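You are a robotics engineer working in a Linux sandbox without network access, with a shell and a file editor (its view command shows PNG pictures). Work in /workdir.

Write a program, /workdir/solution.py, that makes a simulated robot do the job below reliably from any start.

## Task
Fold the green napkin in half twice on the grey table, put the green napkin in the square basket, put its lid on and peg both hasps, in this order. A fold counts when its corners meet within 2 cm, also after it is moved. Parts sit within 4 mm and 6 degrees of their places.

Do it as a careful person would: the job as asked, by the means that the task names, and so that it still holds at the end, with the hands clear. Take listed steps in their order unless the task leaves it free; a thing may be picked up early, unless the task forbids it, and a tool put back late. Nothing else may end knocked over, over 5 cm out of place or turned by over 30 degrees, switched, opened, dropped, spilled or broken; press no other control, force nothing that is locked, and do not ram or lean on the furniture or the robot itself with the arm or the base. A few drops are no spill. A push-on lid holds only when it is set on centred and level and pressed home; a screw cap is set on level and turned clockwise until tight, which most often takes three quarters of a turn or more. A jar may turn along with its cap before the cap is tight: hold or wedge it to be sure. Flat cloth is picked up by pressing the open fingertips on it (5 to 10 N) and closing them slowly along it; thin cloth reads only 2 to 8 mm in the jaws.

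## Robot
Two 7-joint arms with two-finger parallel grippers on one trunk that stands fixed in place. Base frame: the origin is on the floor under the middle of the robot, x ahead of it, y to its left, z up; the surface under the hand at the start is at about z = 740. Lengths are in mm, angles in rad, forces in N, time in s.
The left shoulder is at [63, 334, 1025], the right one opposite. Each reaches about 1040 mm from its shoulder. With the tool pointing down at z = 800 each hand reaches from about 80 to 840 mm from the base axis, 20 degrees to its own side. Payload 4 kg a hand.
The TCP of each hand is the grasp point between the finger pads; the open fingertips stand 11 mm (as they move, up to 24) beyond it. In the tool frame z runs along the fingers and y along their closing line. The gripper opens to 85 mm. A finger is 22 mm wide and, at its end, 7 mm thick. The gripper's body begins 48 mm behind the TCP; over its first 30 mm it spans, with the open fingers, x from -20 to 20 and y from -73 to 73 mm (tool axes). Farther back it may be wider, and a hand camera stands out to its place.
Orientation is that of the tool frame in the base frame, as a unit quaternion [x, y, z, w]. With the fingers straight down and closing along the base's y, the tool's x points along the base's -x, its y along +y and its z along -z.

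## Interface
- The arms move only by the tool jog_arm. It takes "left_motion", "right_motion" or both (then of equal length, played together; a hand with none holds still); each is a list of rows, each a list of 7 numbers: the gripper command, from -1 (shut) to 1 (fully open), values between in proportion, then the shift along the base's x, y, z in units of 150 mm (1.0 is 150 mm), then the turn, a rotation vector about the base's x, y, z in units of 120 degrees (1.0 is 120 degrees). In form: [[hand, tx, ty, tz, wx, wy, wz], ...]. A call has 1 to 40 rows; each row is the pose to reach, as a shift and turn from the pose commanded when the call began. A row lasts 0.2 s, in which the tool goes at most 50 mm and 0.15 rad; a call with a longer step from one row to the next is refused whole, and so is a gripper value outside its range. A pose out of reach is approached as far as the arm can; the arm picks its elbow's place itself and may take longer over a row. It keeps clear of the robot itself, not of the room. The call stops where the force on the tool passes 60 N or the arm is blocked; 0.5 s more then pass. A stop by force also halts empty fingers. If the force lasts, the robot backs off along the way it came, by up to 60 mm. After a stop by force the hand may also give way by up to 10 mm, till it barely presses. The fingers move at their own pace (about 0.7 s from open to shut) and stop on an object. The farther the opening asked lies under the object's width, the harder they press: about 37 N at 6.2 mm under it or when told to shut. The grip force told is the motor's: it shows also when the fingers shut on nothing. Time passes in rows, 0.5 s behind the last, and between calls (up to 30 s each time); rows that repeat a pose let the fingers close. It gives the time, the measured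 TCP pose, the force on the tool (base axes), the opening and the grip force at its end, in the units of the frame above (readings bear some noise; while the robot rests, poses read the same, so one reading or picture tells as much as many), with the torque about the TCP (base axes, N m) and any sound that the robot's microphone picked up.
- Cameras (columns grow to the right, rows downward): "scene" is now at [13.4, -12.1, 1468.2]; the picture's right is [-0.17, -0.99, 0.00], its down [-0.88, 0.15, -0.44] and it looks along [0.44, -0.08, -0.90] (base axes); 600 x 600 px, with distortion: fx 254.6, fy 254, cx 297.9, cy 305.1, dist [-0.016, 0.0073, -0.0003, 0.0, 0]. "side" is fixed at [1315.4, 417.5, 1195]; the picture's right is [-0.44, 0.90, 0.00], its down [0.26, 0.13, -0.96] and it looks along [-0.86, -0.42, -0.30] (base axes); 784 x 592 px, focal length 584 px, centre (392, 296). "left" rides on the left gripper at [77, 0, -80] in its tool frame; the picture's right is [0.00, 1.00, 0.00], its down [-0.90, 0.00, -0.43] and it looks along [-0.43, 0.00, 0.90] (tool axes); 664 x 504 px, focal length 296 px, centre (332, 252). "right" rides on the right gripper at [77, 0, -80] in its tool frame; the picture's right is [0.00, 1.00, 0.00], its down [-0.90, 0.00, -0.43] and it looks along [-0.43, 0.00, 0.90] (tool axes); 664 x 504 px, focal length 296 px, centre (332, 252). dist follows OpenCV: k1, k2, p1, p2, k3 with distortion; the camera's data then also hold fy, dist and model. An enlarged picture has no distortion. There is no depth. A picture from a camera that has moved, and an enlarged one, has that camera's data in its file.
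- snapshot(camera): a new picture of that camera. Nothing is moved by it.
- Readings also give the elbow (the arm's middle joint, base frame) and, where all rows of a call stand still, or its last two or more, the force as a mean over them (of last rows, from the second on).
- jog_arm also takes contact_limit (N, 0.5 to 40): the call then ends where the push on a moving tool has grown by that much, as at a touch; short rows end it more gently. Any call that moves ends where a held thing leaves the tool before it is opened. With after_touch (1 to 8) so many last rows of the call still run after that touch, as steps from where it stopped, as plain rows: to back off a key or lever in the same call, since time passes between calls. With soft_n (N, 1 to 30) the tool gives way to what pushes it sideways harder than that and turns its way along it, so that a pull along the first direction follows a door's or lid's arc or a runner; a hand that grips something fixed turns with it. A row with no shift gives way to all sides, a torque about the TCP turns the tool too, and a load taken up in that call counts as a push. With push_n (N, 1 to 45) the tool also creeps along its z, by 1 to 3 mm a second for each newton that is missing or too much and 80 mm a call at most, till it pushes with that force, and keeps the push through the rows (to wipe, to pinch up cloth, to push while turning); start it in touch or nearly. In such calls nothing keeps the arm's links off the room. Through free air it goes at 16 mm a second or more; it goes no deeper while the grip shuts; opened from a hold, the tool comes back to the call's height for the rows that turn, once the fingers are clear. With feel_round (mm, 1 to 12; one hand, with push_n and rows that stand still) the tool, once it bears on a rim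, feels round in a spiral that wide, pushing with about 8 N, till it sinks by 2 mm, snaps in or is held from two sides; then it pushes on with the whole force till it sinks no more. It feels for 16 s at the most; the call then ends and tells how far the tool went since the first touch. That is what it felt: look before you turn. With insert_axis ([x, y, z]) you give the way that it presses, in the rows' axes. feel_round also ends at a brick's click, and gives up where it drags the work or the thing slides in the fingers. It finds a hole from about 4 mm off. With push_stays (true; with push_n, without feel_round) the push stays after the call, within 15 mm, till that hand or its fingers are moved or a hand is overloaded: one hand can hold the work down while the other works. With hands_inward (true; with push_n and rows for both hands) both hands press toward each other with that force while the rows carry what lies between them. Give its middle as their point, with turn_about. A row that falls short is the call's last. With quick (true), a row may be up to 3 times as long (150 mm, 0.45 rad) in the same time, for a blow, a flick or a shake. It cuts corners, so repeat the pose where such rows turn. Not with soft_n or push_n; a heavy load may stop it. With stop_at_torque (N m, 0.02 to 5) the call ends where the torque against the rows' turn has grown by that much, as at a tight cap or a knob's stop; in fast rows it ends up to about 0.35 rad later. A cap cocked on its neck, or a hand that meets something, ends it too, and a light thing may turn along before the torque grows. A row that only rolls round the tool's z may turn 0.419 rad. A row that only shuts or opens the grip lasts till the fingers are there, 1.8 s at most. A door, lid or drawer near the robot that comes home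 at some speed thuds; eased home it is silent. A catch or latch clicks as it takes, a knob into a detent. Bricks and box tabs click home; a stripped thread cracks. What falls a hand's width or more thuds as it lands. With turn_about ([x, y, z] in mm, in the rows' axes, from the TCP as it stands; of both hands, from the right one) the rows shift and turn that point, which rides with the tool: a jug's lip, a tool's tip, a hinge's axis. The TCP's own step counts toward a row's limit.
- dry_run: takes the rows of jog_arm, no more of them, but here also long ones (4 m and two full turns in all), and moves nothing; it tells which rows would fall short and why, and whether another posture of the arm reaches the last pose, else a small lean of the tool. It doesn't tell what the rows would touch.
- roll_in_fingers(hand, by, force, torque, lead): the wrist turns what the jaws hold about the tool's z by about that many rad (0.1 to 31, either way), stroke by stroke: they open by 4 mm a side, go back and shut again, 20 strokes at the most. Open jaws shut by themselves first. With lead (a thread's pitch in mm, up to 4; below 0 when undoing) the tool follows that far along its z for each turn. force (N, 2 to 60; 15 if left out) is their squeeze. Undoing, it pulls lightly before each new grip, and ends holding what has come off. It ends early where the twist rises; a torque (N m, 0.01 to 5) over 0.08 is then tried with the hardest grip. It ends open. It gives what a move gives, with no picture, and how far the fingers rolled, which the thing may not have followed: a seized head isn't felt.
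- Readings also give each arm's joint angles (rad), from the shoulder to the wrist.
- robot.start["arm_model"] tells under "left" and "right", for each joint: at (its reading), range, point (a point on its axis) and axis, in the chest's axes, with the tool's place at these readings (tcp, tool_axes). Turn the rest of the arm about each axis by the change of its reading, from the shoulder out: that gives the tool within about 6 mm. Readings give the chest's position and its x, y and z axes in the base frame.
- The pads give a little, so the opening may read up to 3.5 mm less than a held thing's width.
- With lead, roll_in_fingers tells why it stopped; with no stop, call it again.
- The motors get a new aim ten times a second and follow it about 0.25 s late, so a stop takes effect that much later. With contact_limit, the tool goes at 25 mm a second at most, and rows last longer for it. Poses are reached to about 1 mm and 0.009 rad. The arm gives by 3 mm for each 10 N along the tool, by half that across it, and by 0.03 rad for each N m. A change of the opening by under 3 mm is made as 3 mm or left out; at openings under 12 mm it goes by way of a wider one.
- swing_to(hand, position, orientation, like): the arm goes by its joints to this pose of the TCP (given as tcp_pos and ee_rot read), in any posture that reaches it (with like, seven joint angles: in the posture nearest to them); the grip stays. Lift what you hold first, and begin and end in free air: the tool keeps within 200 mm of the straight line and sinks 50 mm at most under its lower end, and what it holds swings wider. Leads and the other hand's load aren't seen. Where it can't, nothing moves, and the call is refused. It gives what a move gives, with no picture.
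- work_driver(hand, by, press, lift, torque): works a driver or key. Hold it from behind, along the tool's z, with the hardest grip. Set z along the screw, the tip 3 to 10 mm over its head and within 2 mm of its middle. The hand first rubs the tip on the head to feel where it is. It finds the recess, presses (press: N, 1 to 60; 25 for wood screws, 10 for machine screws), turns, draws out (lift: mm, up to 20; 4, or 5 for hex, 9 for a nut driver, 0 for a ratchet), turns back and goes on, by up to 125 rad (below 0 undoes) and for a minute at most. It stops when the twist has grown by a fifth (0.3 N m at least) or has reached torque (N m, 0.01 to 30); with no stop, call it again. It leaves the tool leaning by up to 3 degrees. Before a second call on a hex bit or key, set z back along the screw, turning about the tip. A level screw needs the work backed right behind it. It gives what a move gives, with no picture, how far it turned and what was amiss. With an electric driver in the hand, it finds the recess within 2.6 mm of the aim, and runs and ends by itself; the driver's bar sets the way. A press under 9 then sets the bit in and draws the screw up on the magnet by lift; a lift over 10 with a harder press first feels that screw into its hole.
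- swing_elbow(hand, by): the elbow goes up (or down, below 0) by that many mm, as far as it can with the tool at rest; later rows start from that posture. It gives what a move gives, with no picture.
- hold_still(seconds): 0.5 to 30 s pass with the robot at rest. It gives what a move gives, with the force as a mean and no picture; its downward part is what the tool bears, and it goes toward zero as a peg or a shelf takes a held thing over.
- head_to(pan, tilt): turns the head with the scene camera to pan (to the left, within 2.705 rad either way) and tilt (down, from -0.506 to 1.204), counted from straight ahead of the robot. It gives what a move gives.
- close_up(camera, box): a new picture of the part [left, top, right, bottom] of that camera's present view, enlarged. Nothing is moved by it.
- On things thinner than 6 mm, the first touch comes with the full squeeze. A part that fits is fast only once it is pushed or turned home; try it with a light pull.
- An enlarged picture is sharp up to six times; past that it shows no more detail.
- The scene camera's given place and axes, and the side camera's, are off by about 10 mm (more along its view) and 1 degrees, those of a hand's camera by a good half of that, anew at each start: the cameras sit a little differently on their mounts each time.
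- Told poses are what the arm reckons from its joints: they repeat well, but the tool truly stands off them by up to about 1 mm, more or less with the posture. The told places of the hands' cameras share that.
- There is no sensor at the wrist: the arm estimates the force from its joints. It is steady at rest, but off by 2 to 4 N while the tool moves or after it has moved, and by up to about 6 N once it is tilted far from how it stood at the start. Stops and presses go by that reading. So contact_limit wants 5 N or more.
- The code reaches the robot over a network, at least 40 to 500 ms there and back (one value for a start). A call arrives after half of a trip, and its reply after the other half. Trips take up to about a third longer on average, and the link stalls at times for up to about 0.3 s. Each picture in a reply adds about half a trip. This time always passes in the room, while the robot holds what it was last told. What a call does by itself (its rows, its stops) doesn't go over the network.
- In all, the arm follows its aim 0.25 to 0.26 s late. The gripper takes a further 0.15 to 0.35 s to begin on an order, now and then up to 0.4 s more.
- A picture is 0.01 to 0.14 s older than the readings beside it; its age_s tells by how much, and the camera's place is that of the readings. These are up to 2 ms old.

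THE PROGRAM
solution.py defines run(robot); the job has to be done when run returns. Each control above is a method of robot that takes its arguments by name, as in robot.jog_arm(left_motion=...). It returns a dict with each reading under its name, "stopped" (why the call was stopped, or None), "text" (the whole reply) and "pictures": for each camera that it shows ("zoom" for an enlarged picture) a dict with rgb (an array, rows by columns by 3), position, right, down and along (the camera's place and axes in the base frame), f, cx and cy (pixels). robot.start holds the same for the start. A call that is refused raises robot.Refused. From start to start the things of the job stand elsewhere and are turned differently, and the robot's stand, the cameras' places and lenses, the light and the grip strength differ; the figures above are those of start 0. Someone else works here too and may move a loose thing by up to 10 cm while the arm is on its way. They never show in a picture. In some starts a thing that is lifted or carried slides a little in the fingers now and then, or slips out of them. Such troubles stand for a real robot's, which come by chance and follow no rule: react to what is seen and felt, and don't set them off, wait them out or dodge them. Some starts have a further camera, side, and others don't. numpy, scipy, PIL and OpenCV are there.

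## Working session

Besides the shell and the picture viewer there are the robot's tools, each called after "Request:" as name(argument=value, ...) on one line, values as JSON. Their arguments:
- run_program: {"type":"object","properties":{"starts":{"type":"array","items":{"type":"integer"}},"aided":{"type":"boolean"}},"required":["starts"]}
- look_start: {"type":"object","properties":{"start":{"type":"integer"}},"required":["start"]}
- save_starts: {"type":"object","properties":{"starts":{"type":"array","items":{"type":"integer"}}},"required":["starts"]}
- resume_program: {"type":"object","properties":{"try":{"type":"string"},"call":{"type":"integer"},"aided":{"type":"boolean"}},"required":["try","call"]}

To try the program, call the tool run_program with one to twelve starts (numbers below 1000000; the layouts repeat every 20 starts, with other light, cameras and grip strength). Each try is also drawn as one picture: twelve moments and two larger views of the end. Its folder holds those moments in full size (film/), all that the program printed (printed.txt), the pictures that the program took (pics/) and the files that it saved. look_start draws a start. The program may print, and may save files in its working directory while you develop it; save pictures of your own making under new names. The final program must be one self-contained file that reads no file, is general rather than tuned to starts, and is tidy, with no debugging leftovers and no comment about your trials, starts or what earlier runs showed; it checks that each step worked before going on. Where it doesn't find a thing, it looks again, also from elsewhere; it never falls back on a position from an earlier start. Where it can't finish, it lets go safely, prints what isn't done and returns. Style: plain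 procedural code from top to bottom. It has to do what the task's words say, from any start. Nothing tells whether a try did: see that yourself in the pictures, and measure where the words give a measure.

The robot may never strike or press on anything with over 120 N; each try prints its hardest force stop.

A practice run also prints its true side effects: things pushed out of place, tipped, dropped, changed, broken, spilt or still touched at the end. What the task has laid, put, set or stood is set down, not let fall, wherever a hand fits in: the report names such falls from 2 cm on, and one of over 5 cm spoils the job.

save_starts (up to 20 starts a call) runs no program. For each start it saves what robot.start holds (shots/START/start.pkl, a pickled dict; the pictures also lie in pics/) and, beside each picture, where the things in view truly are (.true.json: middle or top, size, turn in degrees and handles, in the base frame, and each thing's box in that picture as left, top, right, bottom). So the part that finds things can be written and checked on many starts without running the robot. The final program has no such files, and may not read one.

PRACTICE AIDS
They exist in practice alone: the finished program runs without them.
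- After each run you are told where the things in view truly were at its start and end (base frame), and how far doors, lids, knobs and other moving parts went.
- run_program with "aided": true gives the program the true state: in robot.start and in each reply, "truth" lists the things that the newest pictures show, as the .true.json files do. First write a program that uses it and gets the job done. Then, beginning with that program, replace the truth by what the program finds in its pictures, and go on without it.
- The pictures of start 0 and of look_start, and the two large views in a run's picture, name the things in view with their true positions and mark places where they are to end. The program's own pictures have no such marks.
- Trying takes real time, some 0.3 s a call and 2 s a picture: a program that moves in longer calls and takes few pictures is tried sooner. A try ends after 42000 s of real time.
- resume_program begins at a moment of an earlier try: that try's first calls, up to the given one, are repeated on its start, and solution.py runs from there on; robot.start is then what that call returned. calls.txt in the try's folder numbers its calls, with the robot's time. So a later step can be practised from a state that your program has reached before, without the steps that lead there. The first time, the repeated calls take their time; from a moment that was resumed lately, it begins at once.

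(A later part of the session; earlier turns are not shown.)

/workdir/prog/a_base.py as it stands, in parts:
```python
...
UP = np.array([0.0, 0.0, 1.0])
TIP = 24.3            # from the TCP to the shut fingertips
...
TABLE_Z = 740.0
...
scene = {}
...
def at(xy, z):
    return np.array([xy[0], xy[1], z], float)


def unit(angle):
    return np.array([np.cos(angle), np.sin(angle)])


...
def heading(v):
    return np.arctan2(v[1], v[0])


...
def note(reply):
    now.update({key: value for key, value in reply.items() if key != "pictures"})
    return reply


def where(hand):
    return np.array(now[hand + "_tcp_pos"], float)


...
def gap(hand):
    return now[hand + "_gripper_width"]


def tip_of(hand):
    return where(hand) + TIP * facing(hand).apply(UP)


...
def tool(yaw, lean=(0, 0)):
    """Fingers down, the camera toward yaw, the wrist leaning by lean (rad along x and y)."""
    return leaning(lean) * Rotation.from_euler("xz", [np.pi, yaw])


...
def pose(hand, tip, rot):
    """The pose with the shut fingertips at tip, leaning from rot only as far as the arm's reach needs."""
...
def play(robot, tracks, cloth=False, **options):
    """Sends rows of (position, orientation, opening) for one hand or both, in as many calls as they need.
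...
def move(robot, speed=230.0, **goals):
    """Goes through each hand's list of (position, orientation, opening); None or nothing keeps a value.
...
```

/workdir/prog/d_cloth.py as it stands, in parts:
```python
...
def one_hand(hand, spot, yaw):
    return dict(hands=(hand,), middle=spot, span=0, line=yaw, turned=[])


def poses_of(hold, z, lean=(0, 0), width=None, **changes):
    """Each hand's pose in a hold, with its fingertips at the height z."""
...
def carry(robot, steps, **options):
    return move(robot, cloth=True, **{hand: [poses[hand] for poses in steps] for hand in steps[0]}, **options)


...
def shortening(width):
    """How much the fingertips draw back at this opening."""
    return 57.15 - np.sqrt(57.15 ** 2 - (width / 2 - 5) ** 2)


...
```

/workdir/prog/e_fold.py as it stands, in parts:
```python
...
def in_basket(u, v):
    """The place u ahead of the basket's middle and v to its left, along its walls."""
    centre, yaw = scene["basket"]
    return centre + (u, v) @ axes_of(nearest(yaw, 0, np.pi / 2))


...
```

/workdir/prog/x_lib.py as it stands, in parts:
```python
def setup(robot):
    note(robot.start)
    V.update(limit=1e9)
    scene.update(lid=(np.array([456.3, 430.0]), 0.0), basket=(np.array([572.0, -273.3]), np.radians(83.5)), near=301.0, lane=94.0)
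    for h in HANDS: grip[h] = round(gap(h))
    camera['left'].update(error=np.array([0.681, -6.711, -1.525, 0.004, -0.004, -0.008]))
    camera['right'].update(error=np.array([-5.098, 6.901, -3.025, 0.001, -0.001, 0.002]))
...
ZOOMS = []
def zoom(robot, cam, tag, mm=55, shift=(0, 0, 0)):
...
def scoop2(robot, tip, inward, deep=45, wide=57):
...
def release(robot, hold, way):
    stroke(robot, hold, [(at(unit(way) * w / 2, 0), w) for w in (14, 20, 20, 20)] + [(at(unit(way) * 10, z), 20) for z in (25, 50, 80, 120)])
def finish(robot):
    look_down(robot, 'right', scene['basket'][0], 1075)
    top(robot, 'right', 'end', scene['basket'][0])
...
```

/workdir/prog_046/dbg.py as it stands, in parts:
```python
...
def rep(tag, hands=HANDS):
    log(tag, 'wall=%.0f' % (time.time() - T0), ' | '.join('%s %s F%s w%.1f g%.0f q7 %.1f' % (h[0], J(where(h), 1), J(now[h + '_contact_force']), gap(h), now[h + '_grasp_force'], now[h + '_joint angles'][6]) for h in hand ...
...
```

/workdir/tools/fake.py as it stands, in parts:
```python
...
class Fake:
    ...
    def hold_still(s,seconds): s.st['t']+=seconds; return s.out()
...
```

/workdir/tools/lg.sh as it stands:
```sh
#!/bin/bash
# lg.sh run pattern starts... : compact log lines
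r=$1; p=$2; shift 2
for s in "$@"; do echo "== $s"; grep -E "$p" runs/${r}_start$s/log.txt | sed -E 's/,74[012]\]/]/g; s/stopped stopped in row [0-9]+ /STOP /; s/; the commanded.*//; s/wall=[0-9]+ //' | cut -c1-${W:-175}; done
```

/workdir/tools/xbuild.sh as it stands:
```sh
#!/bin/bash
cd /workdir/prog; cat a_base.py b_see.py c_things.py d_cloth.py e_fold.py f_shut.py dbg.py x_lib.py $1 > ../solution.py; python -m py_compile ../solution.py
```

```bash
cd /workdir; for r in 034 035 036 037 038 039 040 041 042 043; do echo == $r; grep -E "##" runs/${r}_start*/log.txt | sed 's/, /,/g' | cut -c1-150 | tail -5; done
```

```text
== 034
## Tgate t=177 85.1/0 2.8/36 [[561,-115,741],[502,-100,743],[515,-99,743],[514,-100,742]] 890.0
## Trim t=179 84.9/0 2.8/37 [[605,-287,746],[553,-271,750],[560,-268,749],[560,-267,748]] 894.0
## Tin t=180 85.1/0 3.2/37 [[608,-286,746],[553,-271,749],[560,-268,749],[560,-267,748]] 806.0
## Topen t=184 84.9/0 50.8/2 [[607,-274,746],[551,-262,749],[558,-258,749],[556,-259,748]] 805.0
## END t=186 84.9/0 85.1/0 [[607,-274,747],[550,-262,749],[557,-259,749],[556,-259,748]] 809.0
== 035
## N1 t=195 85.1/0 0.0/28 [[617,-235,747],[580,-213,750],[589,-213,749],[589,-213,748]] 766.0
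## N2 t=200 85.1/0 0.0/28 [[606,-228,748],[570,-214,759],[581,-212,751],[581,-212,750]] 766.0
## N3 t=204 85.1/0 0.0/29 [[617,-234,748],[581,-214,750],[592,-214,750],[590,-214,750]] 766.0
## N4 t=209 85.1/0 0.0/28 [[629,-241,748],[593,-219,750],[604,-220,750],[602,-219,750]] 766.0
## END t=212 85.1/0 85.1/0 [[629,-241,748],[593,-219,750],[604,-220,750],[602,-219,750]] 766.0
== 036
## Tdrag t=173 85.1/0 2.8/36 [[494,56,746],[486,64,743],[496,57,743],[495,56,742]] 813.0
## Tgate t=179 85.1/0 2.8/37 [[400,-74,746],[389,-72,742],[402,-72,743],[402,-74,742]] 844.0
## Trim t=181 85.1/0 2.8/37 [[392,-195,746],[382,-200,748],[391,-194,741],[390,-196,743]] 820.0
## Tin t=184 85.1/0 2.8/36 [[481,-264,754],[472,-269,748],[477,-258,750],[477,-252,750]] 772.0
## END t=188 85.1/0 85.1/0 [[484,-268,753],[475,-274,748],[481,-262,749],[481,-257,749]] 767.0
== 037
## Tdrag t=176 85.1/0 2.8/37 [[726,-113,773],[728,-94,776],[717,-110,769],[696,-142,767]] 990.0
## Tgate t=180 85.1/0 2.8/37 [[677,-193,743],[677,-172,747],[658,-183,741],[663,-216,741]] 960.0
## Trim t=182 84.9/0 2.8/37 [[665,-171,781],[643,-159,787],[647,-167,772],[663,-191,756]] 910.0
## Tin t=184 85.1/0 2.8/37 [[610,-239,749],[591,-232,746],[606,-235,746],[639,-256,756]] 778.0
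## END t=188 85.1/0 85.1/0 [[609,-242,749],[589,-234,746],[604,-237,746],[637,-259,756]] 776.0
== 038
## Tgate t=182 85.1/0 2.8/37 [[700,-41,746],[690,-38,743],[701,-41,743],[701,-43,742]] 834.0
## Trim t=184 85.1/0 2.8/37 [[665,-127,742],[660,-125,741],[677,-127,741],[675,-125,741]] 818.0
## Trim2 t=185 85.1/0 2.8/37 [[609,-169,806],[607,-167,801],[632,-167,790],[643,-166,792]] 824.0
## Tin t=187 85.1/0 2.8/37 [[602,-236,751],[601,-233,747],[623,-237,749],[634,-242,752]] 772.0
## END t=191 85.1/0 85.1/0 [[601,-237,750],[600,-235,747],[622,-239,749],[633,-244,751]] 766.0
== 039
## Trim1 t=178 84.9/0 2.8/37 [[474,-146,744],[463,-150,741],[474,-146,741],[474,-147,741]] 829.0
## Trim2 t=180 84.9/0 2.8/37 [[511,-242,819],[500,-238,815],[514,-231,817],[518,-230,816]] 819.0
## Trim3 t=182 84.9/0 2.8/37 [[486,-235,787],[477,-235,781],[491,-233,788],[495,-231,790]] 790.0
## Trim4 t=183 84.9/0 2.8/37 [[479,-247,756],[472,-250,751],[481,-237,757],[482,-234,760]] 773.0
## END t=188 85.1/0 85.1/0 [[481,-250,752],[473,-254,748],[482,-239,752],[484,-234,754]] 770.0
== 040
## Trim9 t=179 84.9/0 3.7/13 [[480,-190,787],[473,-191,784],[485,-184,770],[493,-192,760]] 853.0
## Trim10 t=180 85.1/0 3.7/13 [[503,-236,757],[497,-237,752],[511,-228,765],[517,-226,759]] 848.0
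## Trim11 t=181 84.9/0 3.7/13 [[504,-275,753],[498,-278,749],[505,-260,751],[510,-256,750]] 838.0
## Trim12 t=182 84.9/0 3.7/14 [[504,-274,752],[498,-277,748],[504,-259,751],[510,-256,750]] 869.0
## Trim14 t=184 85.1/0 3.7/14 [[502,-275,752],[497,-278,748],[503,-260,751],[509,-257,750]] 781.0
== 041
## FOLD2 t=159 49.9/0 49.9/0 [[629,204,746],[618,211,743],[628,204,743],[627,202,742]] 760.0
## Tdown t=166 85.1/0 57.3/0 [[629,204,746],[618,211,743],[628,204,743],[626,202,742]] 760.0
## Tshut t=172 85.1/0 3.9/14 [[624,203,746],[616,210,743],[625,203,744],[624,201,742]] 765.0
## Trim11 t=178 85.1/0 3.7/13 [[500,-226,787],[490,-227,780],[508,-226,763],[523,-213,764]] 810.0
== 042
## Tshut t=170 84.9/0 2.3/17 [[626,205,745],[616,212,742],[625,204,742],[624,203,741]] 784.0
## Trim5 t=176 85.1/0 2.3/17 [[437,48,746],[427,44,742],[437,54,743],[438,52,742]] 795.0
## Trim7 t=178 85.1/0 2.3/16 [[434,-97,746],[429,-104,742],[435,-89,743],[437,-91,742]] 855.0
## Trim9 t=181 85.1/0 2.3/17 [[439,-205,763],[438,-210,762],[455,-183,741],[462,-178,741]] 850.0
## Trim11 t=183 85.1/0 2.3/16 [[456,-271,750],[455,-274,746],[471,-240,754],[482,-234,755]] 789.0
== 043
## FOLD2 t=159 49.9/0 49.9/0 [[629,204,746],[618,211,743],[628,204,743],[627,202,742]] 760.0
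## Tdown t=166 85.1/0 57.3/0 [[629,204,746],[618,211,743],[628,203,743],[626,202,742]] 759.0
## Tshut t=172 85.1/0 2.8/37 [[624,203,746],[616,210,743],[626,203,744],[624,201,742]] 768.0
## Trim7 t=178 85.1/0 2.8/36 [[547,-30,746],[536,-31,743],[548,-29,743],[549,-31,742]] 832.0
## Trim12 t=181 85.1/0 2.8/36 [[577,-223,752],[570,-215,748],[588,-217,749],[594,-217,750]] 772.0
```

```bash
cd /workdir; W=150 tools/lg.sh 053 "PACKET|Tgate" 4 24 64 9 49 10 17 0 8 | grep -v Tgate | sed -E 's/share.*beyond/beyond/' | awk '/==/{print; n=0; next} {n++; if (n>1) print}'
```

```text
== 4
 303 PACKET beyond [6,8] MEET 15/14 D[672,270] CBA [6,6,1] [8,-1,1] [14,-2,5]
 330 PACKET beyond [14,18] MEET 19/19 D[665,-221,749] CBA [-2,8,1] [-14,8,-1] [-10,-9,3]
== 24
 290 PACKET beyond [6,6] MEET 17/17 D[673,272] CBA [3,3,2] [7,-4,1] [15,-7,4]
 320 PACKET beyond [15,7] MEET 15/15 D[641,-191,749] CBA [2,4,1] [-13,2,-1] [-11,1,1]
== 64
 235 PACKET beyond [5,6] MEET 15/15 D[676,272] CBA [-3,1,1] [2,-2,1] [11,-5,3]
 262 PACKET beyond [15,9] MEET 17/16 D[662,-204,749] CBA [-7,6,0] [-13,9,0] [-16,2,3]
== 9
 345 PACKET beyond [5,10] MEET 15/15 D[676,230] CBA [-2,1,2] [0,-7,2] [9,-9,3]
 372 PACKET beyond [19,21] MEET 23/23 D[657,-191,749] CBA [-10,8,4] [-19,6,4] [-19,-12,1]
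== 49
 292 PACKET beyond [5,9] MEET 18/17 D[673,230] CBA [0,6,1] [7,-3,1] [12,-6,8]
 321 PACKET beyond [9,8] MEET 11/10 D[655,-213,746] CBA [-6,7,0] [-9,4,1] [-10,-1,5]
== 10
 375 PACKET beyond [5,8] MEET 13/13 D[674,211] CBA [1,-2,0] [-3,4,1] [4,-7,1]
 400 PACKET beyond [12,8] MEET 19/19 D[622,-244,747] CBA [-2,5,5] [-16,11,0] [-12,3,3]
== 17
 362 PACKET beyond [5,7] MEET 7/7 D[675,275,743] CBA [-1,3,1] [-3,-2,2] [3,-3,3]
 388 PACKET beyond [19,13] MEET 20/19 D[557,-171,754] CBA [-4,2,-2] [-19,5,-6] [-17,-5,-4]
== 0
 293 PACKET beyond [4,13] MEET 29/29 D[642,202] CBA [1,3,0] [-11,10,1] [14,-5,4]
 318 PACKET beyond [10,11] MEET 23/23 D[611,-245,748] CBA [-7,4,0] [-20,12,1] [-10,0,4]
== 8
 248 PACKET beyond [5,4] MEET 10/8 D[673,205] CBA [4,1,1] [4,-2,2] [8,-2,5]
 276 PACKET beyond [22,4] MEET 24/24 D[596,-266,746] CBA [-9,1,1] [-23,7,2] [-22,5,6]
```

```bash
cd /workdir; for r in 037 039 042; do echo "=== $r"; grep -n "^def run" -A40 runs/${r}_start*/solution.py | tail -22 | cut -c1-230; done
```

```text
=== 037
585:def run(robot):
586-    note(robot.start)
587-    grip.update(left=50, right=50)
588-    V.update(TRIAL)
589-    snap(robot, 'left'); see(robot, 'FOLD2'); y = tr()['centre'][1]
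590-    V['k'] = k = V['start']
591-    for h in HANDS: camera_error[h] = np.array(CALS[k][h])
592-    basket = pose_of('plaited basket'); snap(robot, 'left'); lid = pose_of('plaited lid')
593-    rim = survey(robot, y, [(lid, 752), (basket, 800)], 'fold2'); misfit(rim, NAPKIN / 2, NAPKIN / 2)
594-    c = corners_of(rim)
595-    inward = unit(heading(c[0] - c[2]))
596-    tip = rim[np.argmin(rim @ inward)]
597-    log('corner', c[2], tip)
598-    hold = dict(middle=c[2] + ((tip - c[2]) @ inward) * inward, span=0, line=heading(inward) - np.pi / 2, inward=('right',), hands=('right',), splay=0)
599-    move(robot, left=[(P(540, y + 175, 1000), tool(0, (0, 0.6)), 85)])
600-    if not scoop(robot, hold, inward, *V['scoop']): return
601-    haul(robot, hold, basket, unit(nearest(basket[1] + np.pi / 4, V['way'], np.pi / 2)), V['top'], V['last'])
602-    move(robot, right=[(at(basket[0] - (80, 0), 980), tool(0), 85)]); see(robot, 'END')
603-TRIAL = dict(start=0, scoop=(45,0,0), top=970, fixed=True, way=-2.35, last=88, path=((-220,960),(-170,940),(-100,915),(-30,890),(25,850),(60,800)))
=== 039
581:def run(robot):
582-    note(robot.start)
583-    grip.update(left=50, right=50)
584-    V.update(TRIAL)
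585-    snap(robot, 'left'); see(robot, 'FOLD2'); y = tr()['centre'][1]
586-    V['k'] = k = V['start']
587-    for h in HANDS: camera_error[h] = np.array(CALS[k][h])
588-    basket = pose_of('plaited basket'); snap(robot, 'left'); lid = pose_of('plaited lid')
589-    rim = survey(robot, y, [(lid, 752), (basket, 800)], 'fold2'); misfit(rim, NAPKIN / 2, NAPKIN / 2)
590-    c = corners_of(rim)
591-    inward = unit(heading(c[0] - c[2]))
592-    tip = rim[np.argmin(rim @ inward)]
593-    log('corner', c[2], tip)
594-    hold = dict(middle=c[2] + ((tip - c[2]) @ inward) * inward, span=0, line=heading(inward) - np.pi / 2, inward=('right',), hands=('right',), splay=0)
595-    move(robot, left=[(P(540, y + 175, 1000), tool(0, (0, 0.6)), 85)])
596-    if not scoop(robot, hold, inward, *V['scoop']): return
597-    haul(robot, hold, basket, unit(nearest(basket[1] + np.pi / 4, V['way'], np.pi / 2)), V['top'], V['last'])
598-    move(robot, right=[(at(basket[0] - (80, 0), 980), tool(0), 85)]); see(robot, 'END')
599-TRIAL = dict(start=0, scoop=(45,0,0), top=0, way=0, last=0, path=((-40,340,770),(-55,290,770),(-50,240,775),(-45,180,812),(-45,130,820),(-42,80,820),(-30,30,808),(-5,-15,790),(30,-45,770),(62,-62,753)))
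=== 042
578:def run(robot):
579-    note(robot.start)
580-    grip.update(left=50, right=50)
581-    V.update(TRIAL)
582-    snap(robot, 'left'); see(robot, 'FOLD2'); y = tr()['centre'][1]
583-    V['k'] = k = V['start']
584-    for h in HANDS: camera_error[h] = np.array(CALS[k][h])
585-    basket = pose_of('plaited basket'); snap(robot, 'left'); lid = pose_of('plaited lid')
586-    rim = survey(robot, y, [(lid, 752), (basket, 800)], 'fold2'); misfit(rim, NAPKIN / 2, NAPKIN / 2)
587-    c = corners_of(rim)
588-    inward = unit(heading(c[3] - c[2]) - np.pi / 2)
589-    hold = dict(middle=c[2] + V['share'] * (c[3] - c[2]), span=0, line=heading(inward) - np.pi / 2, inward=('right',), hands=('right',), splay=0)
590-    move(robot, left=[(P(540, y + 175, 1000), tool(0, (0, 0.6)), 85)])
591-    if not scoop(robot, hold, inward, *V['scoop']): return
592-    haul(robot, hold, basket, unit(nearest(basket[1] + np.pi / 4, V['way'], np.pi / 2)), V['top'], V['last'])
593-TRIAL = dict(start=0, share=0.5, scoop=(35,0,0), top=0, way=0, last=0, stops=[5,7,9,11], path=((-20,420,762),(-25,360,762),(-15,300,762),(-5,240,765),(0,190,795),(0,140,818),(0,85,820),(0,30,812),(0,-20,790),(0,-65,753)))
```

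```bash
cd /workdir; cat > prog/x_9.py <<'EOF'
def run(robot):
    setup(robot); V['order'] = [0, 1, 2, 3]
    zoom(robot, 'side', 'start', 70); V['order'] = list(np.argsort(V['cs'][:, 2] + 1e-3 * V['cs'][:, 0])); V['order'][:2] = V['order'][1::-1]
    move(robot, left=[pose("left", at((540, scene["lane"] + 300), 1000), tool(0, (0, 0.5)))])
    hold = scoop2(robot, np.array([587., 96]), unit(np.pi / 2 + 0.02), 38, 50)
    zoom(robot, 'side', 'shut', 150, (-90, -90, 0))
    line = heading(in_basket(1, 0) - in_basket(0, 0))
    def go(path): carry(robot, [poses_of(hold, z, middle=in_basket(0, v), line=line) for v, z in path], speed=150)
    carry(robot, [poses_of(hold, 765)])
    go(((260, 770), (215, 810), (170, 845), (120, 855)))
    zoom(robot, 'side', 'wall', 150, (-90, -90, 30))
    go(((70, 850), (30, 835)))
    zoom(robot, 'side', 'over', 150, (-90, -90, 30))
    go(((-10, 810), (-40, 780), (-58, 753)))
    zoom(robot, 'side', 'down', 150, (-90, -90, 30))
    release(robot, hold, line - np.pi / 2); finish(robot)
EOF
tools/xbuild.sh x_9.py
```

```text
(no output)
```

Request:
resume_program(try="053_start64", call=106, aided=true)

```text
start 64: the program ran to its end; ended at 238 s after 21 calls; force stops 0; side effects: none; picture: runs/060_start64/film.png
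truly, at the start (base frame, mm): green napkin middle [530.0, -9.0, 758.0], its own corners [[501.0, 0.0, 741.0], [434.0, -81.0, 741.0], [612.0, -126.0, 741.0], [640.0, 124.0, 741.0]], 37% lying open; grey table top [635.0, -90.0, 740.0], turned -90.0 degrees; square basket top [572.0, -274.0, 745.0], turned -6.0 degrees; plaited basket middle [572.0, -274.0, 770.0], turned -6.0 degrees; plaited lid middle [464.0, 422.0, 759.0], turned -149.0 degrees; basket peg middle [333.0, -222.0, 760.0], turned -105.0 degrees; basket peg middle [326.0, -348.0, 760.0], turned -72.0 degrees; folded blue t-shirt middle [481.0, -555.0, 771.0], turned -89.0 degrees; folded blue t-shirt middle [480.0, -563.0, 750.0], turned -91.0 degrees
truly, at the end (base frame, mm): green napkin middle [573.0, -268.0, 749.0], its own corners [[665.0, -201.0, 750.0], [660.0, -201.0, 748.0], [665.0, -198.0, 746.0], [662.0, -180.0, 755.0]], 27% lying open; grey table top [635.0, -90.0, 740.0], turned -90.0 degrees; square basket top [572.0, -274.0, 745.0], turned -7.0 degrees; plaited basket middle [572.0, -274.0, 770.0], turned -7.0 degrees; plaited lid middle [457.0, 429.0, 759.0], turned -90.0 degrees; basket peg middle [333.0, -222.0, 760.0], turned -105.0 degrees; basket peg middle [326.0, -348.0, 760.0], turned -72.0 degrees; folded blue t-shirt middle [481.0, -555.0, 771.0], turned -89.0 degrees; folded blue t-shirt middle [480.0, -563.0, 750.0], turned -91.0 degrees
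```

```bash
cd /workdir; cut -c1-220 runs/060_start64/log.txt
```

```text
 211 Z start side MEET 17/17 D[689,268,744] CBA [-11,2,-1] [-16,5,-2] [-13,4,-2] tip [480,310,1026] w50.3/50.3
 223 SCOOP wall=104 l [539.5,405.6,1021.4] F[2,-2,-1] w50.3 g0 q7 0.4 | r [589.2,130.9,766.4] F[-1,-4,8] w3.1 g10 q7 -0.8
 223 Z shut side MEET 17/17 D[680,267,742] CBA [-4,1,0] [2,-2,1] [11,-6,3] tip [540,394,1000] w50.3/3.1
 228 Z wall side MEET 17/17 D[675,-78,746] CBA [-3,-8,-3] [-3,-11,-2] [7,-15,-1] tip [540,394,1000] w50.3/2.3
 230 Z over side MEET 22/19 D[665,-117,756] CBA [1,-15,5] [-1,-18,11] [7,-18,10] tip [540,394,1000] w50.3/2.3
 232 Z down side MEET 21/20 D[664,-179,755] CBA [3,-17,-9] [-2,-20,-7] [3,-20,-5] tip [540,394,1000] w50.3/2.7
 238 TOP end MEET 22/21 D[662,-180,755] CBA [3,-18,-9] [-2,-21,-7] [3,-21,-5]
```

View /workdir/runs/060_start64/zooms.jpg

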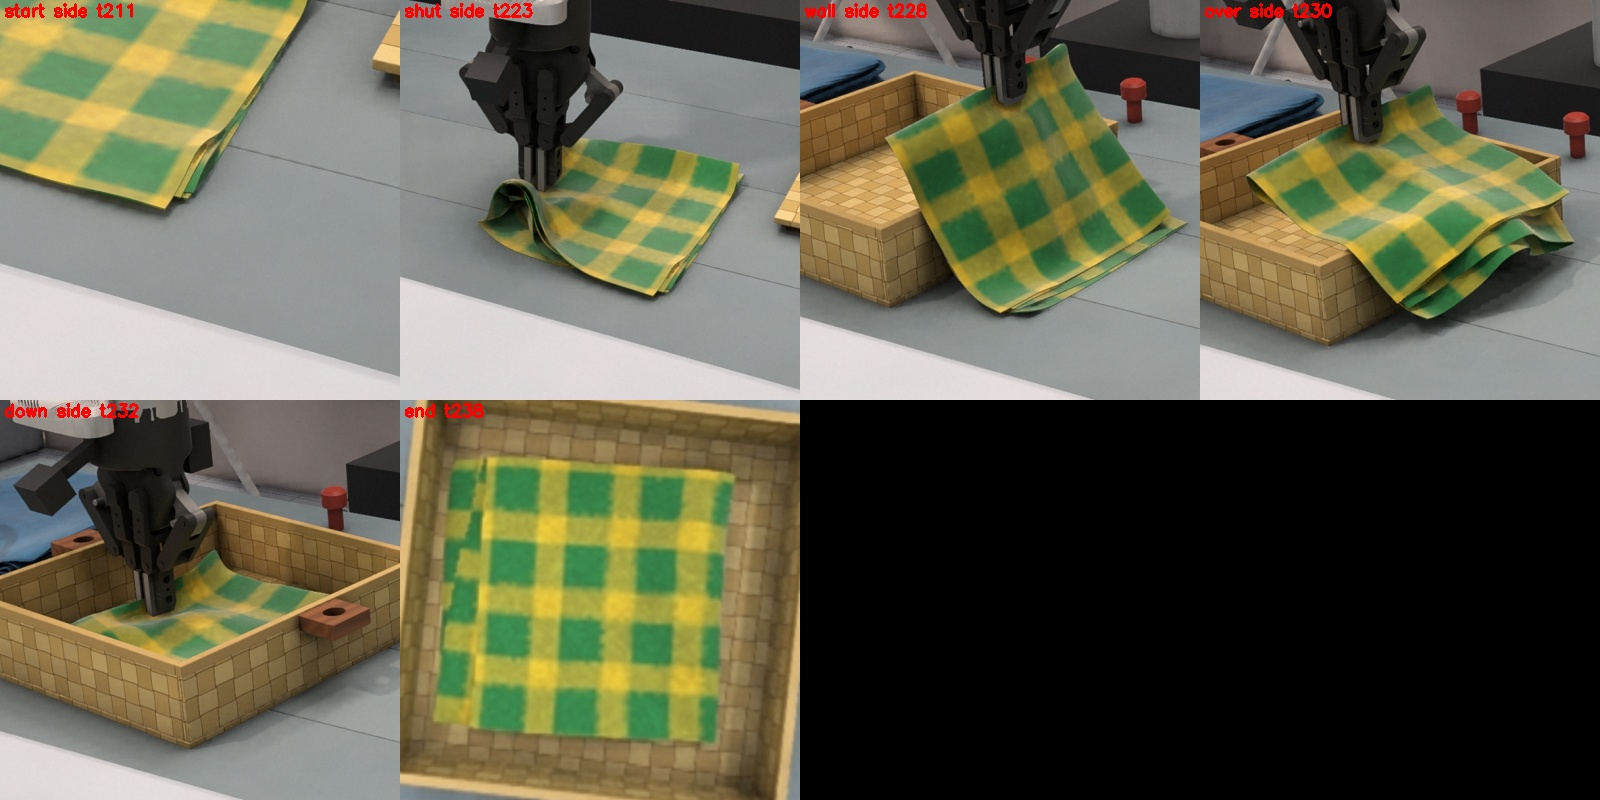

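```bash
cd /workdir; cat > prog/x_9.py <<'EOF'
def run(robot):
    setup(robot)
    zoom(robot, 'side', 'start', 70); V['order'][:2] = V['order'][1::-1]
    move(robot, left=[pose("left", at((540, scene["lane"] + 300), 1000), tool(0, (0, 0.5)))])
    hold = scoop2(robot, np.array([587., 96]), unit(np.pi / 2 + 0.02), 22, 34)
    zoom(robot, 'side', 'shut', 70, (-90, -150, 0))
    line = heading(in_basket(1, 0) - in_basket(0, 0))
    def go(path): carry(robot, [poses_of(hold, z, middle=in_basket(0, v), line=line) for v, z in path], speed=150)
    carry(robot, [poses_of(hold, 765)])
    zoom(robot, 'side', 'up', 70, (-90, -150, 15))
    go(((260, 770), (215, 810), (170, 845), (120, 860)))
    zoom(robot, 'side', 'wall', 150, (-90, -90, 30))
    go(((70, 858), (25, 842), (-20, 815), (-50, 785), (-68, 753)))
    zoom(robot, 'side', 'down', 150, (-90, -90, 30))
    release(robot, hold, line - np.pi / 2); finish(robot)
EOF
tools/xbuild.sh x_9.py
```

```text
(no output)
```

Request:
resume_program(try="053_start64", call=106, aided=true)

```text
start 64: the program ran to its end; ended at 237 s after 20 calls; force stops 0; side effects: none; picture: runs/061_start64/film.png
truly, at the start (base frame, mm): green napkin middle [530.0, -9.0, 758.0], its own corners [[501.0, 0.0, 741.0], [434.0, -81.0, 741.0], [612.0, -126.0, 741.0], [640.0, 124.0, 741.0]], 37% lying open; grey table top [635.0, -90.0, 740.0], turned -90.0 degrees; square basket top [572.0, -274.0, 745.0], turned -6.0 degrees; plaited basket middle [572.0, -274.0, 770.0], turned -6.0 degrees; plaited lid middle [464.0, 422.0, 759.0], turned -149.0 degrees; basket peg middle [333.0, -222.0, 760.0], turned -105.0 degrees; basket peg middle [326.0, -348.0, 760.0], turned -72.0 degrees; folded blue t-shirt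 middle [481.0, -555.0, 771.0], turned -89.0 degrees; folded blue t-shirt middle [480.0, -563.0, 750.0], turned -91.0 degrees
truly, at the end (base frame, mm): green napkin middle [583.0, -247.0, 750.0], its own corners [[691.0, -214.0, 760.0], [656.0, -177.0, 784.0], [657.0, -175.0, 776.0], [662.0, -175.0, 770.0]], 28% lying open; grey table top [635.0, -90.0, 740.0], turned -90.0 degrees; square basket top [571.0, -278.0, 745.0], turned -6.0 degrees; plaited basket middle [571.0, -278.0, 770.0], turned -6.0 degrees; plaited lid middle [457.0, 429.0, 759.0], turned -90.0 degrees; basket peg middle [333.0, -222.0, 760.0], turned -105.0 degrees; basket peg middle [326.0, -348.0, 760.0], turned -72.0 degrees; folded blue t-shirt middle [481.0, -555.0, 771.0], turned -89.0 degrees; folded blue t-shirt middle [480.0, -563.0, 750.0], turned -91.0 degrees
```

```bash
cd /workdir; cut -c1-220 runs/061_start64/log.txt
```

```text
 211 Z start side MEET 17/17 D[673,273,742] CBA [3,-1,0] [5,-3,1] [16,-5,2] tip [480,310,1026] w50.3/50.3
 222 SCOOP wall=116 l [539.6,405.6,1021.4] F[1,-2,-1] w50.3 g0 q7 0.4 | r [588.6,114.0,767.6] F[0,-4,9] w1.2 g6 q7 -0.8
 222 Z shut side MEET 16/16 D[675,270,741] CBA [-3,1,1] [3,-2,2] [12,-5,3] tip [540,394,1000] w50.3/1.2
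 225 Z up side MEET 16/16 D[676,270,742] CBA [-4,1,0] [2,-2,1] [11,-5,2] tip [540,394,1000] w50.3/1.2
 228 Z wall side MEET 68/68 D[687,-51,742] CBA [-3,2,1] [2,-1,1] [23,-61,-1] tip [540,394,1000] w50.3/1.2
 231 Z down side MEET 56/52 D[663,-171,770] CBA [-5,0,7] [-5,-3,15] [29,-40,-10] tip [540,394,1000] w50.3/0.0
 237 TOP end MEET 56/52 D[662,-175,770] CBA [-5,0,6] [-6,-2,14] [29,-39,-10]
```

View /workdir/runs/061_start64/zooms.jpg

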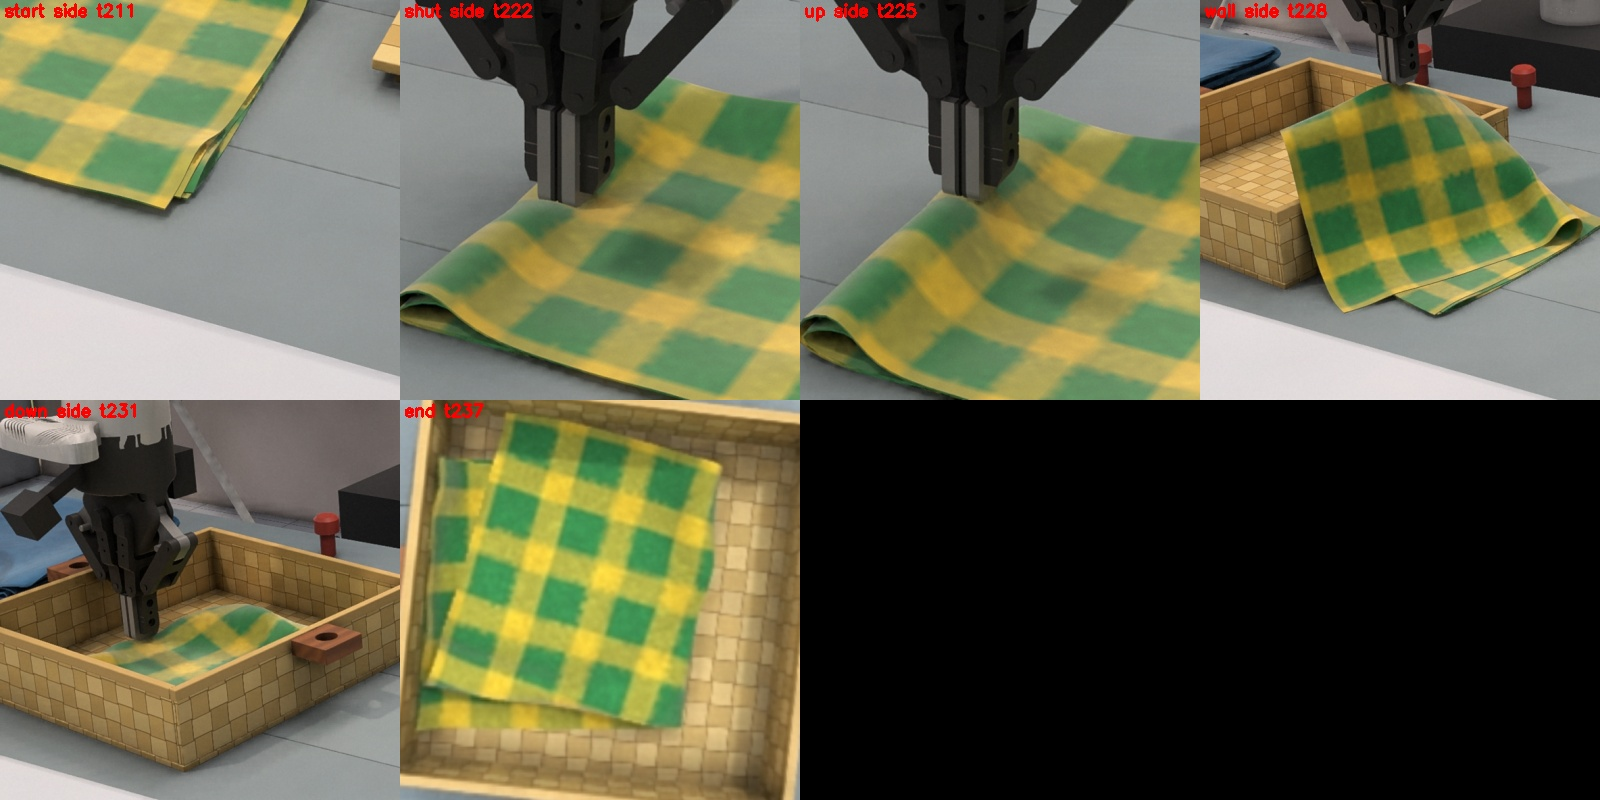

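```bash
cd /workdir; cat >> prog/x_lib.py <<'EOF'
def scoop4(robot, edge, inward, deep, wide, drop, push=8):
    """drop: how much lower the outer fingertip runs than the inner one"""
    pinned = edge + deep * inward; yaw = heading(inward) - np.pi / 2
    def at_opening(width):
        rot = tool(yaw, -min(drop / (width + 7), 0.2) * inward)
        side = rot.apply([0, 1, 0]); side *= np.sign(side[:2] @ inward)
        return at(pinned, TABLE_Z + drop) - width / 2 * side - (TIP - shortening(width)) * rot.apply(UP), rot
    first, rot = at_opening(wide)
    move(robot, right=[(first + z * UP, rot, wide) for z in (80, 40, 3)])
    widths = np.r_[[wide] * 4, np.linspace(wide, 8, int(wide / 4.3)), 4, 0, 0, 0]
    rows = [(at_opening(max(width, 4))[0] - first + where("right"), at_opening(max(width, 4))[1], order) for width, order in zip(widths, np.r_[widths[1:], 0])]
    play(robot, {"right": rows}, cloth=True, push_n=push)
    if gap("right") > 9: note(robot.hold_still(seconds=1))
    rep('SCOOP', ['right'])
    return one_hand('right', tip_of('right')[:2], yaw)
def jaws(robot, tag):
    z = note(robot.close_up(camera='right', box=[272, 250, 392, 370]))['pictures']['zoom']['rgb']
    m = min(z.shape[:2]); o = (z.shape[1] - m) // 2; im = np.ascontiguousarray(cv2.resize(z[:m, o:o + m], (400, 400), interpolation=cv2.INTER_AREA))
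    cv2.putText(im, tag, (4, 16), 0, 0.55, (255, 0, 0), 2); ZOOMS.append(im)
def midhaul(robot, hold, path=((260, 770), (215, 810), (170, 845), (120, 855), (70, 850), (30, 835), (-10, 810), (-40, 780), (-58, 753))):
    line = heading(in_basket(1, 0) - in_basket(0, 0))
    def go(path): carry(robot, [poses_of(hold, z, middle=in_basket(0, v), line=line) for v, z in path], speed=150)
    jaws(robot, 'shut'); zoom(robot, 'side', 'shut', 70, (-90, -150, 0))
    carry(robot, [poses_of(hold, 765)]); go(path[:4])
    jaws(robot, 'wall'); zoom(robot, 'side', 'wall', 150, (-90, -90, 30))
    go(path[4:])
    zoom(robot, 'side', 'down', 150, (-90, -90, 30))
    release(robot, hold, line - np.pi / 2); finish(robot)
EOF
cat > prog/x_9.py <<'EOF'
def run(robot):
    setup(robot)
    zoom(robot, 'side', 'start', 70); V['order'][:2] = V['order'][1::-1]
    move(robot, left=[pose("left", at((540, scene["lane"] + 300), 1000), tool(0, (0, 0.5)))])
    midhaul(robot, scoop4(robot, np.array([587., 96]), unit(np.pi / 2 + 0.02), 40, 52, 3))
EOF
tools/xbuild.sh x_9.py
```

```text
(no output)
```

Request:
resume_program(try="053_start64", call=106, aided=true)

```text
start 64: the program ran to its end; ended at 237 s after 20 calls; force stops 0; side effects: none; picture: runs/062_start64/film.png
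truly, at the start (base frame, mm): green napkin middle [530.0, -9.0, 758.0], its own corners [[501.0, 0.0, 741.0], [434.0, -81.0, 741.0], [612.0, -126.0, 741.0], [640.0, 124.0, 741.0]], 37% lying open; grey table top [635.0, -90.0, 740.0], turned -90.0 degrees; square basket top [572.0, -274.0, 745.0], turned -6.0 degrees; plaited basket middle [572.0, -274.0, 770.0], turned -6.0 degrees; plaited lid middle [464.0, 422.0, 759.0], turned -149.0 degrees; basket peg middle [333.0, -222.0, 760.0], turned -105.0 degrees; basket peg middle [326.0, -348.0, 760.0], turned -72.0 degrees; folded blue t-shirt middle [481.0, -555.0, 771.0], turned -89.0 degrees; folded blue t-shirt middle [480.0, -563.0, 750.0], turned -91.0 degrees
truly, at the end (base frame, mm): green napkin middle [579.0, -268.0, 749.0], its own corners [[657.0, -193.0, 750.0], [652.0, -187.0, 749.0], [660.0, -177.0, 750.0], [663.0, -175.0, 751.0]], 26% lying open; grey table top [635.0, -90.0, 740.0], turned -90.0 degrees; square basket top [572.0, -274.0, 745.0], turned -6.0 degrees; plaited basket middle [572.0, -274.0, 770.0], turned -6.0 degrees; plaited lid middle [457.0, 429.0, 759.0], turned -90.0 degrees; basket peg middle [333.0, -222.0, 760.0], turned -105.0 degrees; basket peg middle [326.0, -348.0, 760.0], turned -72.0 degrees; folded blue t-shirt middle [481.0, -555.0, 771.0], turned -89.0 degrees; folded blue t-shirt middle [480.0, -563.0, 750.0], turned -91.0 degrees
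```

```bash
cd /workdir; cut -c1-220 runs/062_start64/log.txt
```

```text
 211 Z start side MEET 17/17 D[673,273,742] CBA [3,-1,0] [5,-3,1] [16,-5,2] tip [480,310,1026] w50.3/50.3
 224 SCOOP wall=126 r [589.6,128.3,765.2] F[-1,-4,8] w3.9 g8 q7 -0.7
 224 Z shut side MEET 15/15 D[668,274,742] CBA [-3,0,1] [2,-2,2] [11,-5,3] tip [540,394,1000] w50.3/3.9
 229 Z wall side MEET 15/15 D[662,-60,744] CBA [-3,1,0] [-3,-7,0] [5,-12,0] tip [540,394,1000] w50.3/3.5
 232 Z down side MEET 17/17 D[665,-172,754] CBA [-3,-2,-1] [-11,-10,-3] [-6,-16,-3] tip [540,394,1000] w50.3/3.9
 237 TOP end MEET 19/19 D[663,-175,751] CBA [-3,-2,-1] [-11,-12,-2] [-6,-18,-1]
```

View /workdir/runs/062_start64/zooms.jpg

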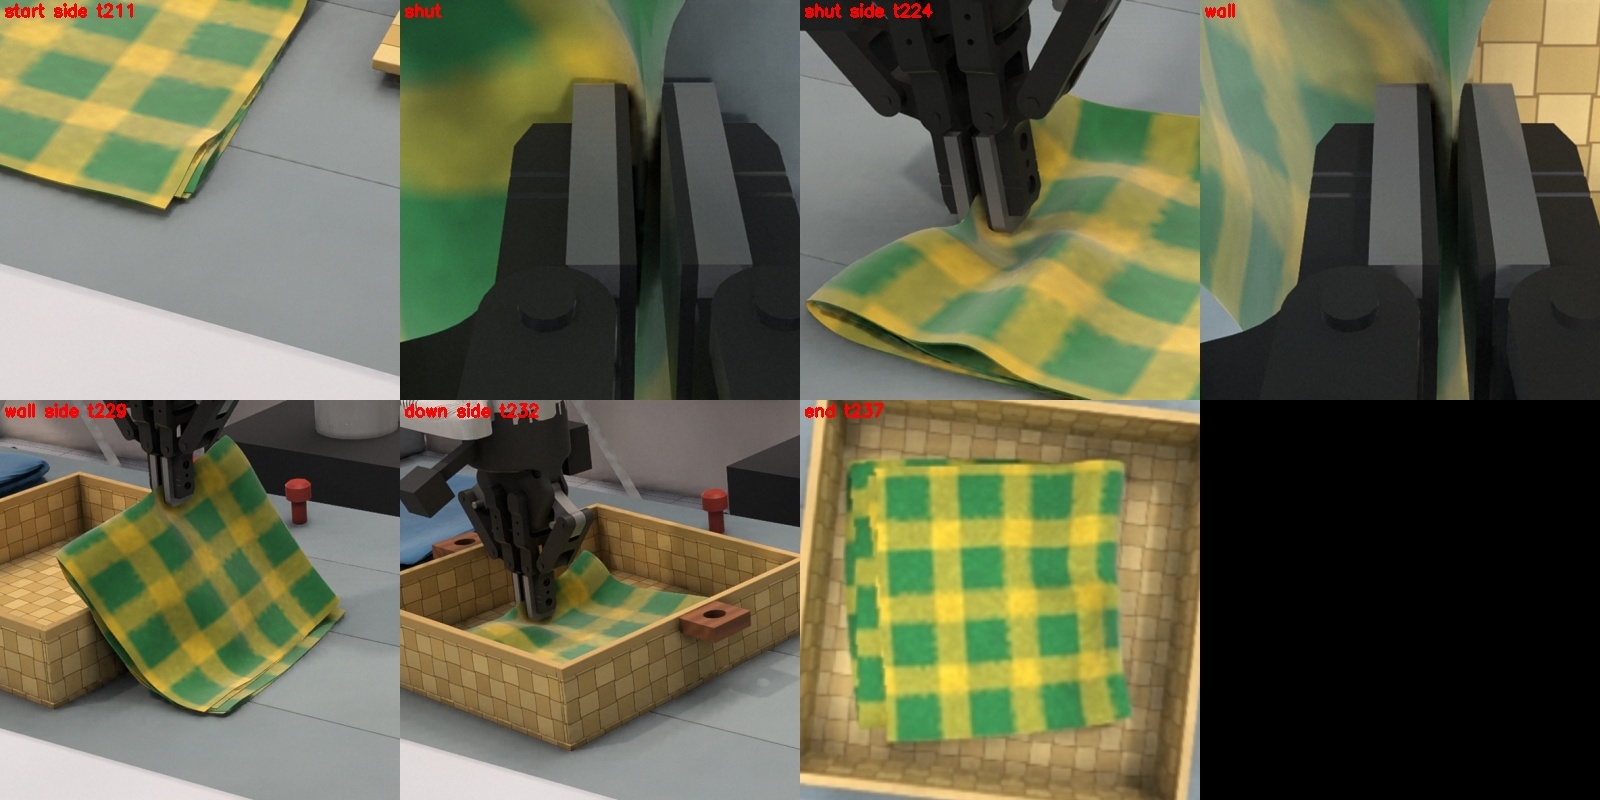

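```bash
cd /workdir; cat > prog/x_9.py <<'EOF'
def run(robot):
    setup(robot)
    zoom(robot, 'side', 'start', 70); V['order'][:2] = V['order'][1::-1]
    move(robot, left=[pose("left", at((540, scene["lane"] + 300), 1000), tool(0, (0, 0.5)))])
    midhaul(robot, scoop4(robot, np.array([587., 96]), unit(np.pi / 2 + 0.02), 40, 52, 3), ((290, 780), (240, 830), (180, 885), (115, 925), (65, 915), (25, 885), (-10, 845), (-40, 795), (-58, 753)))
EOF
tools/xbuild.sh x_9.py
```

```text
(no output)
```

Request:
resume_program(try="053_start64", call=106, aided=true)

```text
start 64: the program ran to its end; ended at 239 s after 20 calls; force stops 0; side effects: none; picture: runs/063_start64/film.png
truly, at the start (base frame, mm): green napkin middle [530.0, -9.0, 758.0], its own corners [[501.0, 0.0, 741.0], [434.0, -81.0, 741.0], [612.0, -126.0, 741.0], [640.0, 124.0, 741.0]], 37% lying open; grey table top [635.0, -90.0, 740.0], turned -90.0 degrees; square basket top [572.0, -274.0, 745.0], turned -6.0 degrees; plaited basket middle [572.0, -274.0, 770.0], turned -6.0 degrees; plaited lid middle [464.0, 422.0, 759.0], turned -149.0 degrees; basket peg middle [333.0, -222.0, 760.0], turned -105.0 degrees; basket peg middle [326.0, -348.0, 760.0], turned -72.0 degrees; folded blue t-shirt middle [481.0, -555.0, 771.0], turned -89.0 degrees; folded blue t-shirt middle [480.0, -563.0, 750.0], turned -91.0 degrees
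truly, at the end (base frame, mm): green napkin middle [582.0, -271.0, 748.0], its own corners [[657.0, -193.0, 750.0], [648.0, -189.0, 748.0], [681.0, -197.0, 750.0], [678.0, -192.0, 752.0]], 27% lying open; grey table top [635.0, -90.0, 740.0], turned -90.0 degrees; square basket top [572.0, -274.0, 745.0], turned -6.0 degrees; plaited basket middle [572.0, -274.0, 770.0], turned -6.0 degrees; plaited lid middle [457.0, 429.0, 759.0], turned -90.0 degrees; basket peg middle [333.0, -222.0, 760.0], turned -105.0 degrees; basket peg middle [326.0, -348.0, 760.0], turned -72.0 degrees; folded blue t-shirt middle [481.0, -555.0, 771.0], turned -89.0 degrees; folded blue t-shirt middle [480.0, -563.0, 750.0], turned -91.0 degrees
```

```bash
cd /workdir; cut -c1-220 runs/063_start64/log.txt
```

```text
 211 Z start side MEET 17/17 D[673,273,742] CBA [3,-1,0] [5,-3,1] [16,-5,2] tip [480,310,1026] w50.3/50.3
 223 SCOOP wall=82 r [588.9,128.7,765.1] F[0,-3,7] w3.1 g16 q7 -0.7
 223 Z shut side MEET 17/17 D[664,279,743] CBA [-3,0,0] [3,-2,1] [12,-8,2] tip [540,394,1000] w50.3/3.1
 230 Z wall side MEET 31/26 D[653,-143,750] CBA [0,-4,4] [-20,13,13] [-14,16,22] tip [540,394,1000] w50.3/3.1
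 233 Z down side MEET 34/34 D[677,-188,752] CBA [4,-6,-2] [-29,3,-4] [-20,-1,-2] tip [540,394,1000] w50.3/3.1
 238 TOP end MEET 34/34 D[678,-192,752] CBA [3,-5,-2] [-30,3,-4] [-21,-1,-2]
```

View /workdir/runs/063_start64/zooms.jpg

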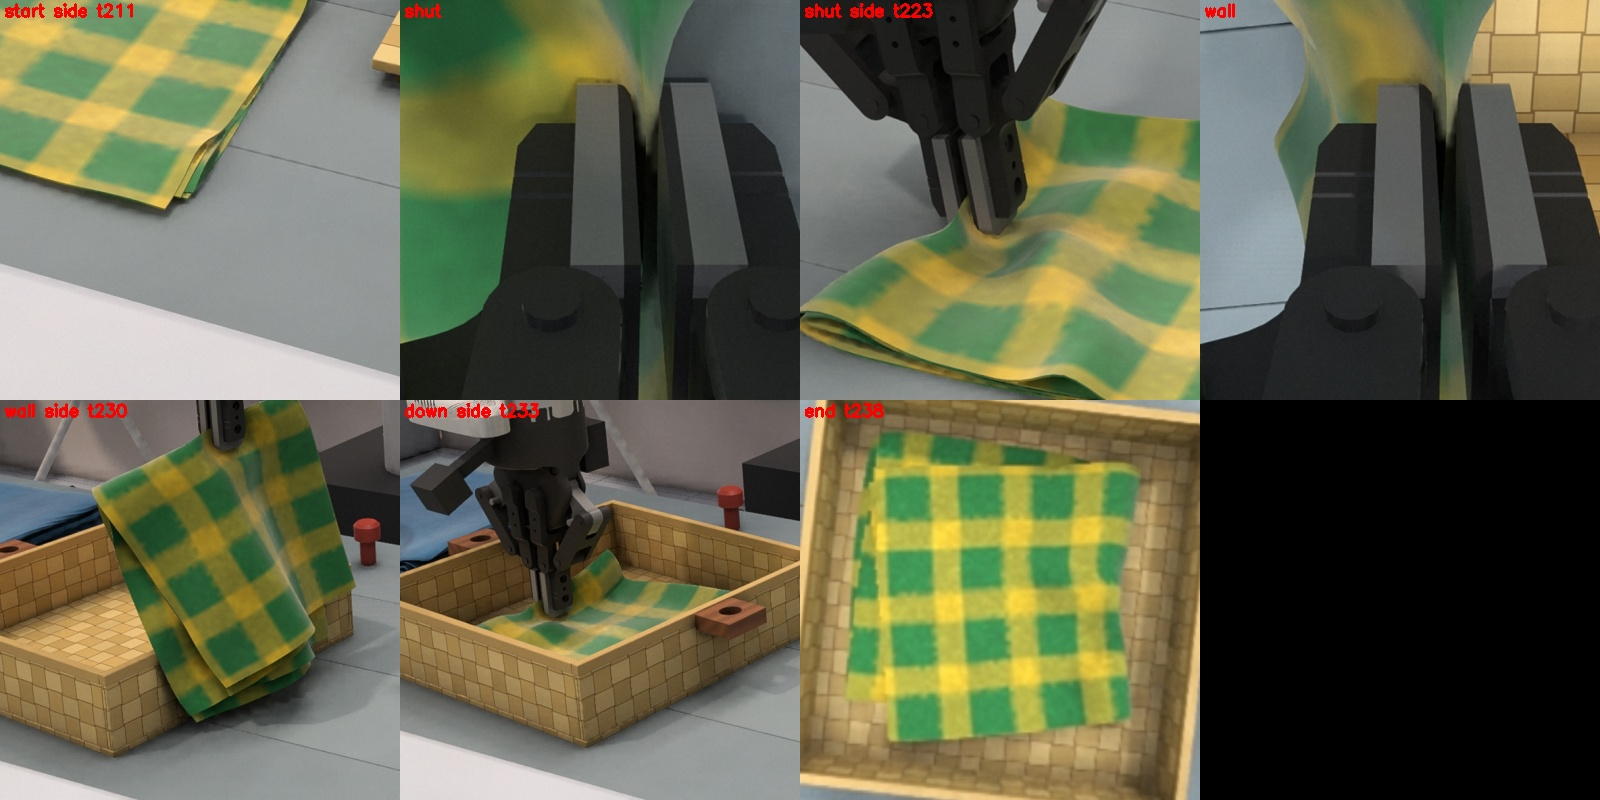

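```bash
cd /workdir; cat > prog/x_9.py <<'EOF'
def run(robot):
    setup(robot)
    zoom(robot, 'side', 'start', 70); V['order'][:2] = V['order'][1::-1]
    move(robot, left=[pose("left", at((540, scene["lane"] + 300), 1000), tool(0, (0, 0.5)))])
    midhaul(robot, scoop4(robot, np.array([587., 96]), unit(np.pi / 2 + 0.02), 40, 52, 3), ((260, 765), (215, 795), (180, 820), (120, 824), (70, 818), (30, 808), (-10, 790), (-40, 770), (-58, 753)))
EOF
tools/xbuild.sh x_9.py
```

```text
(no output)
```

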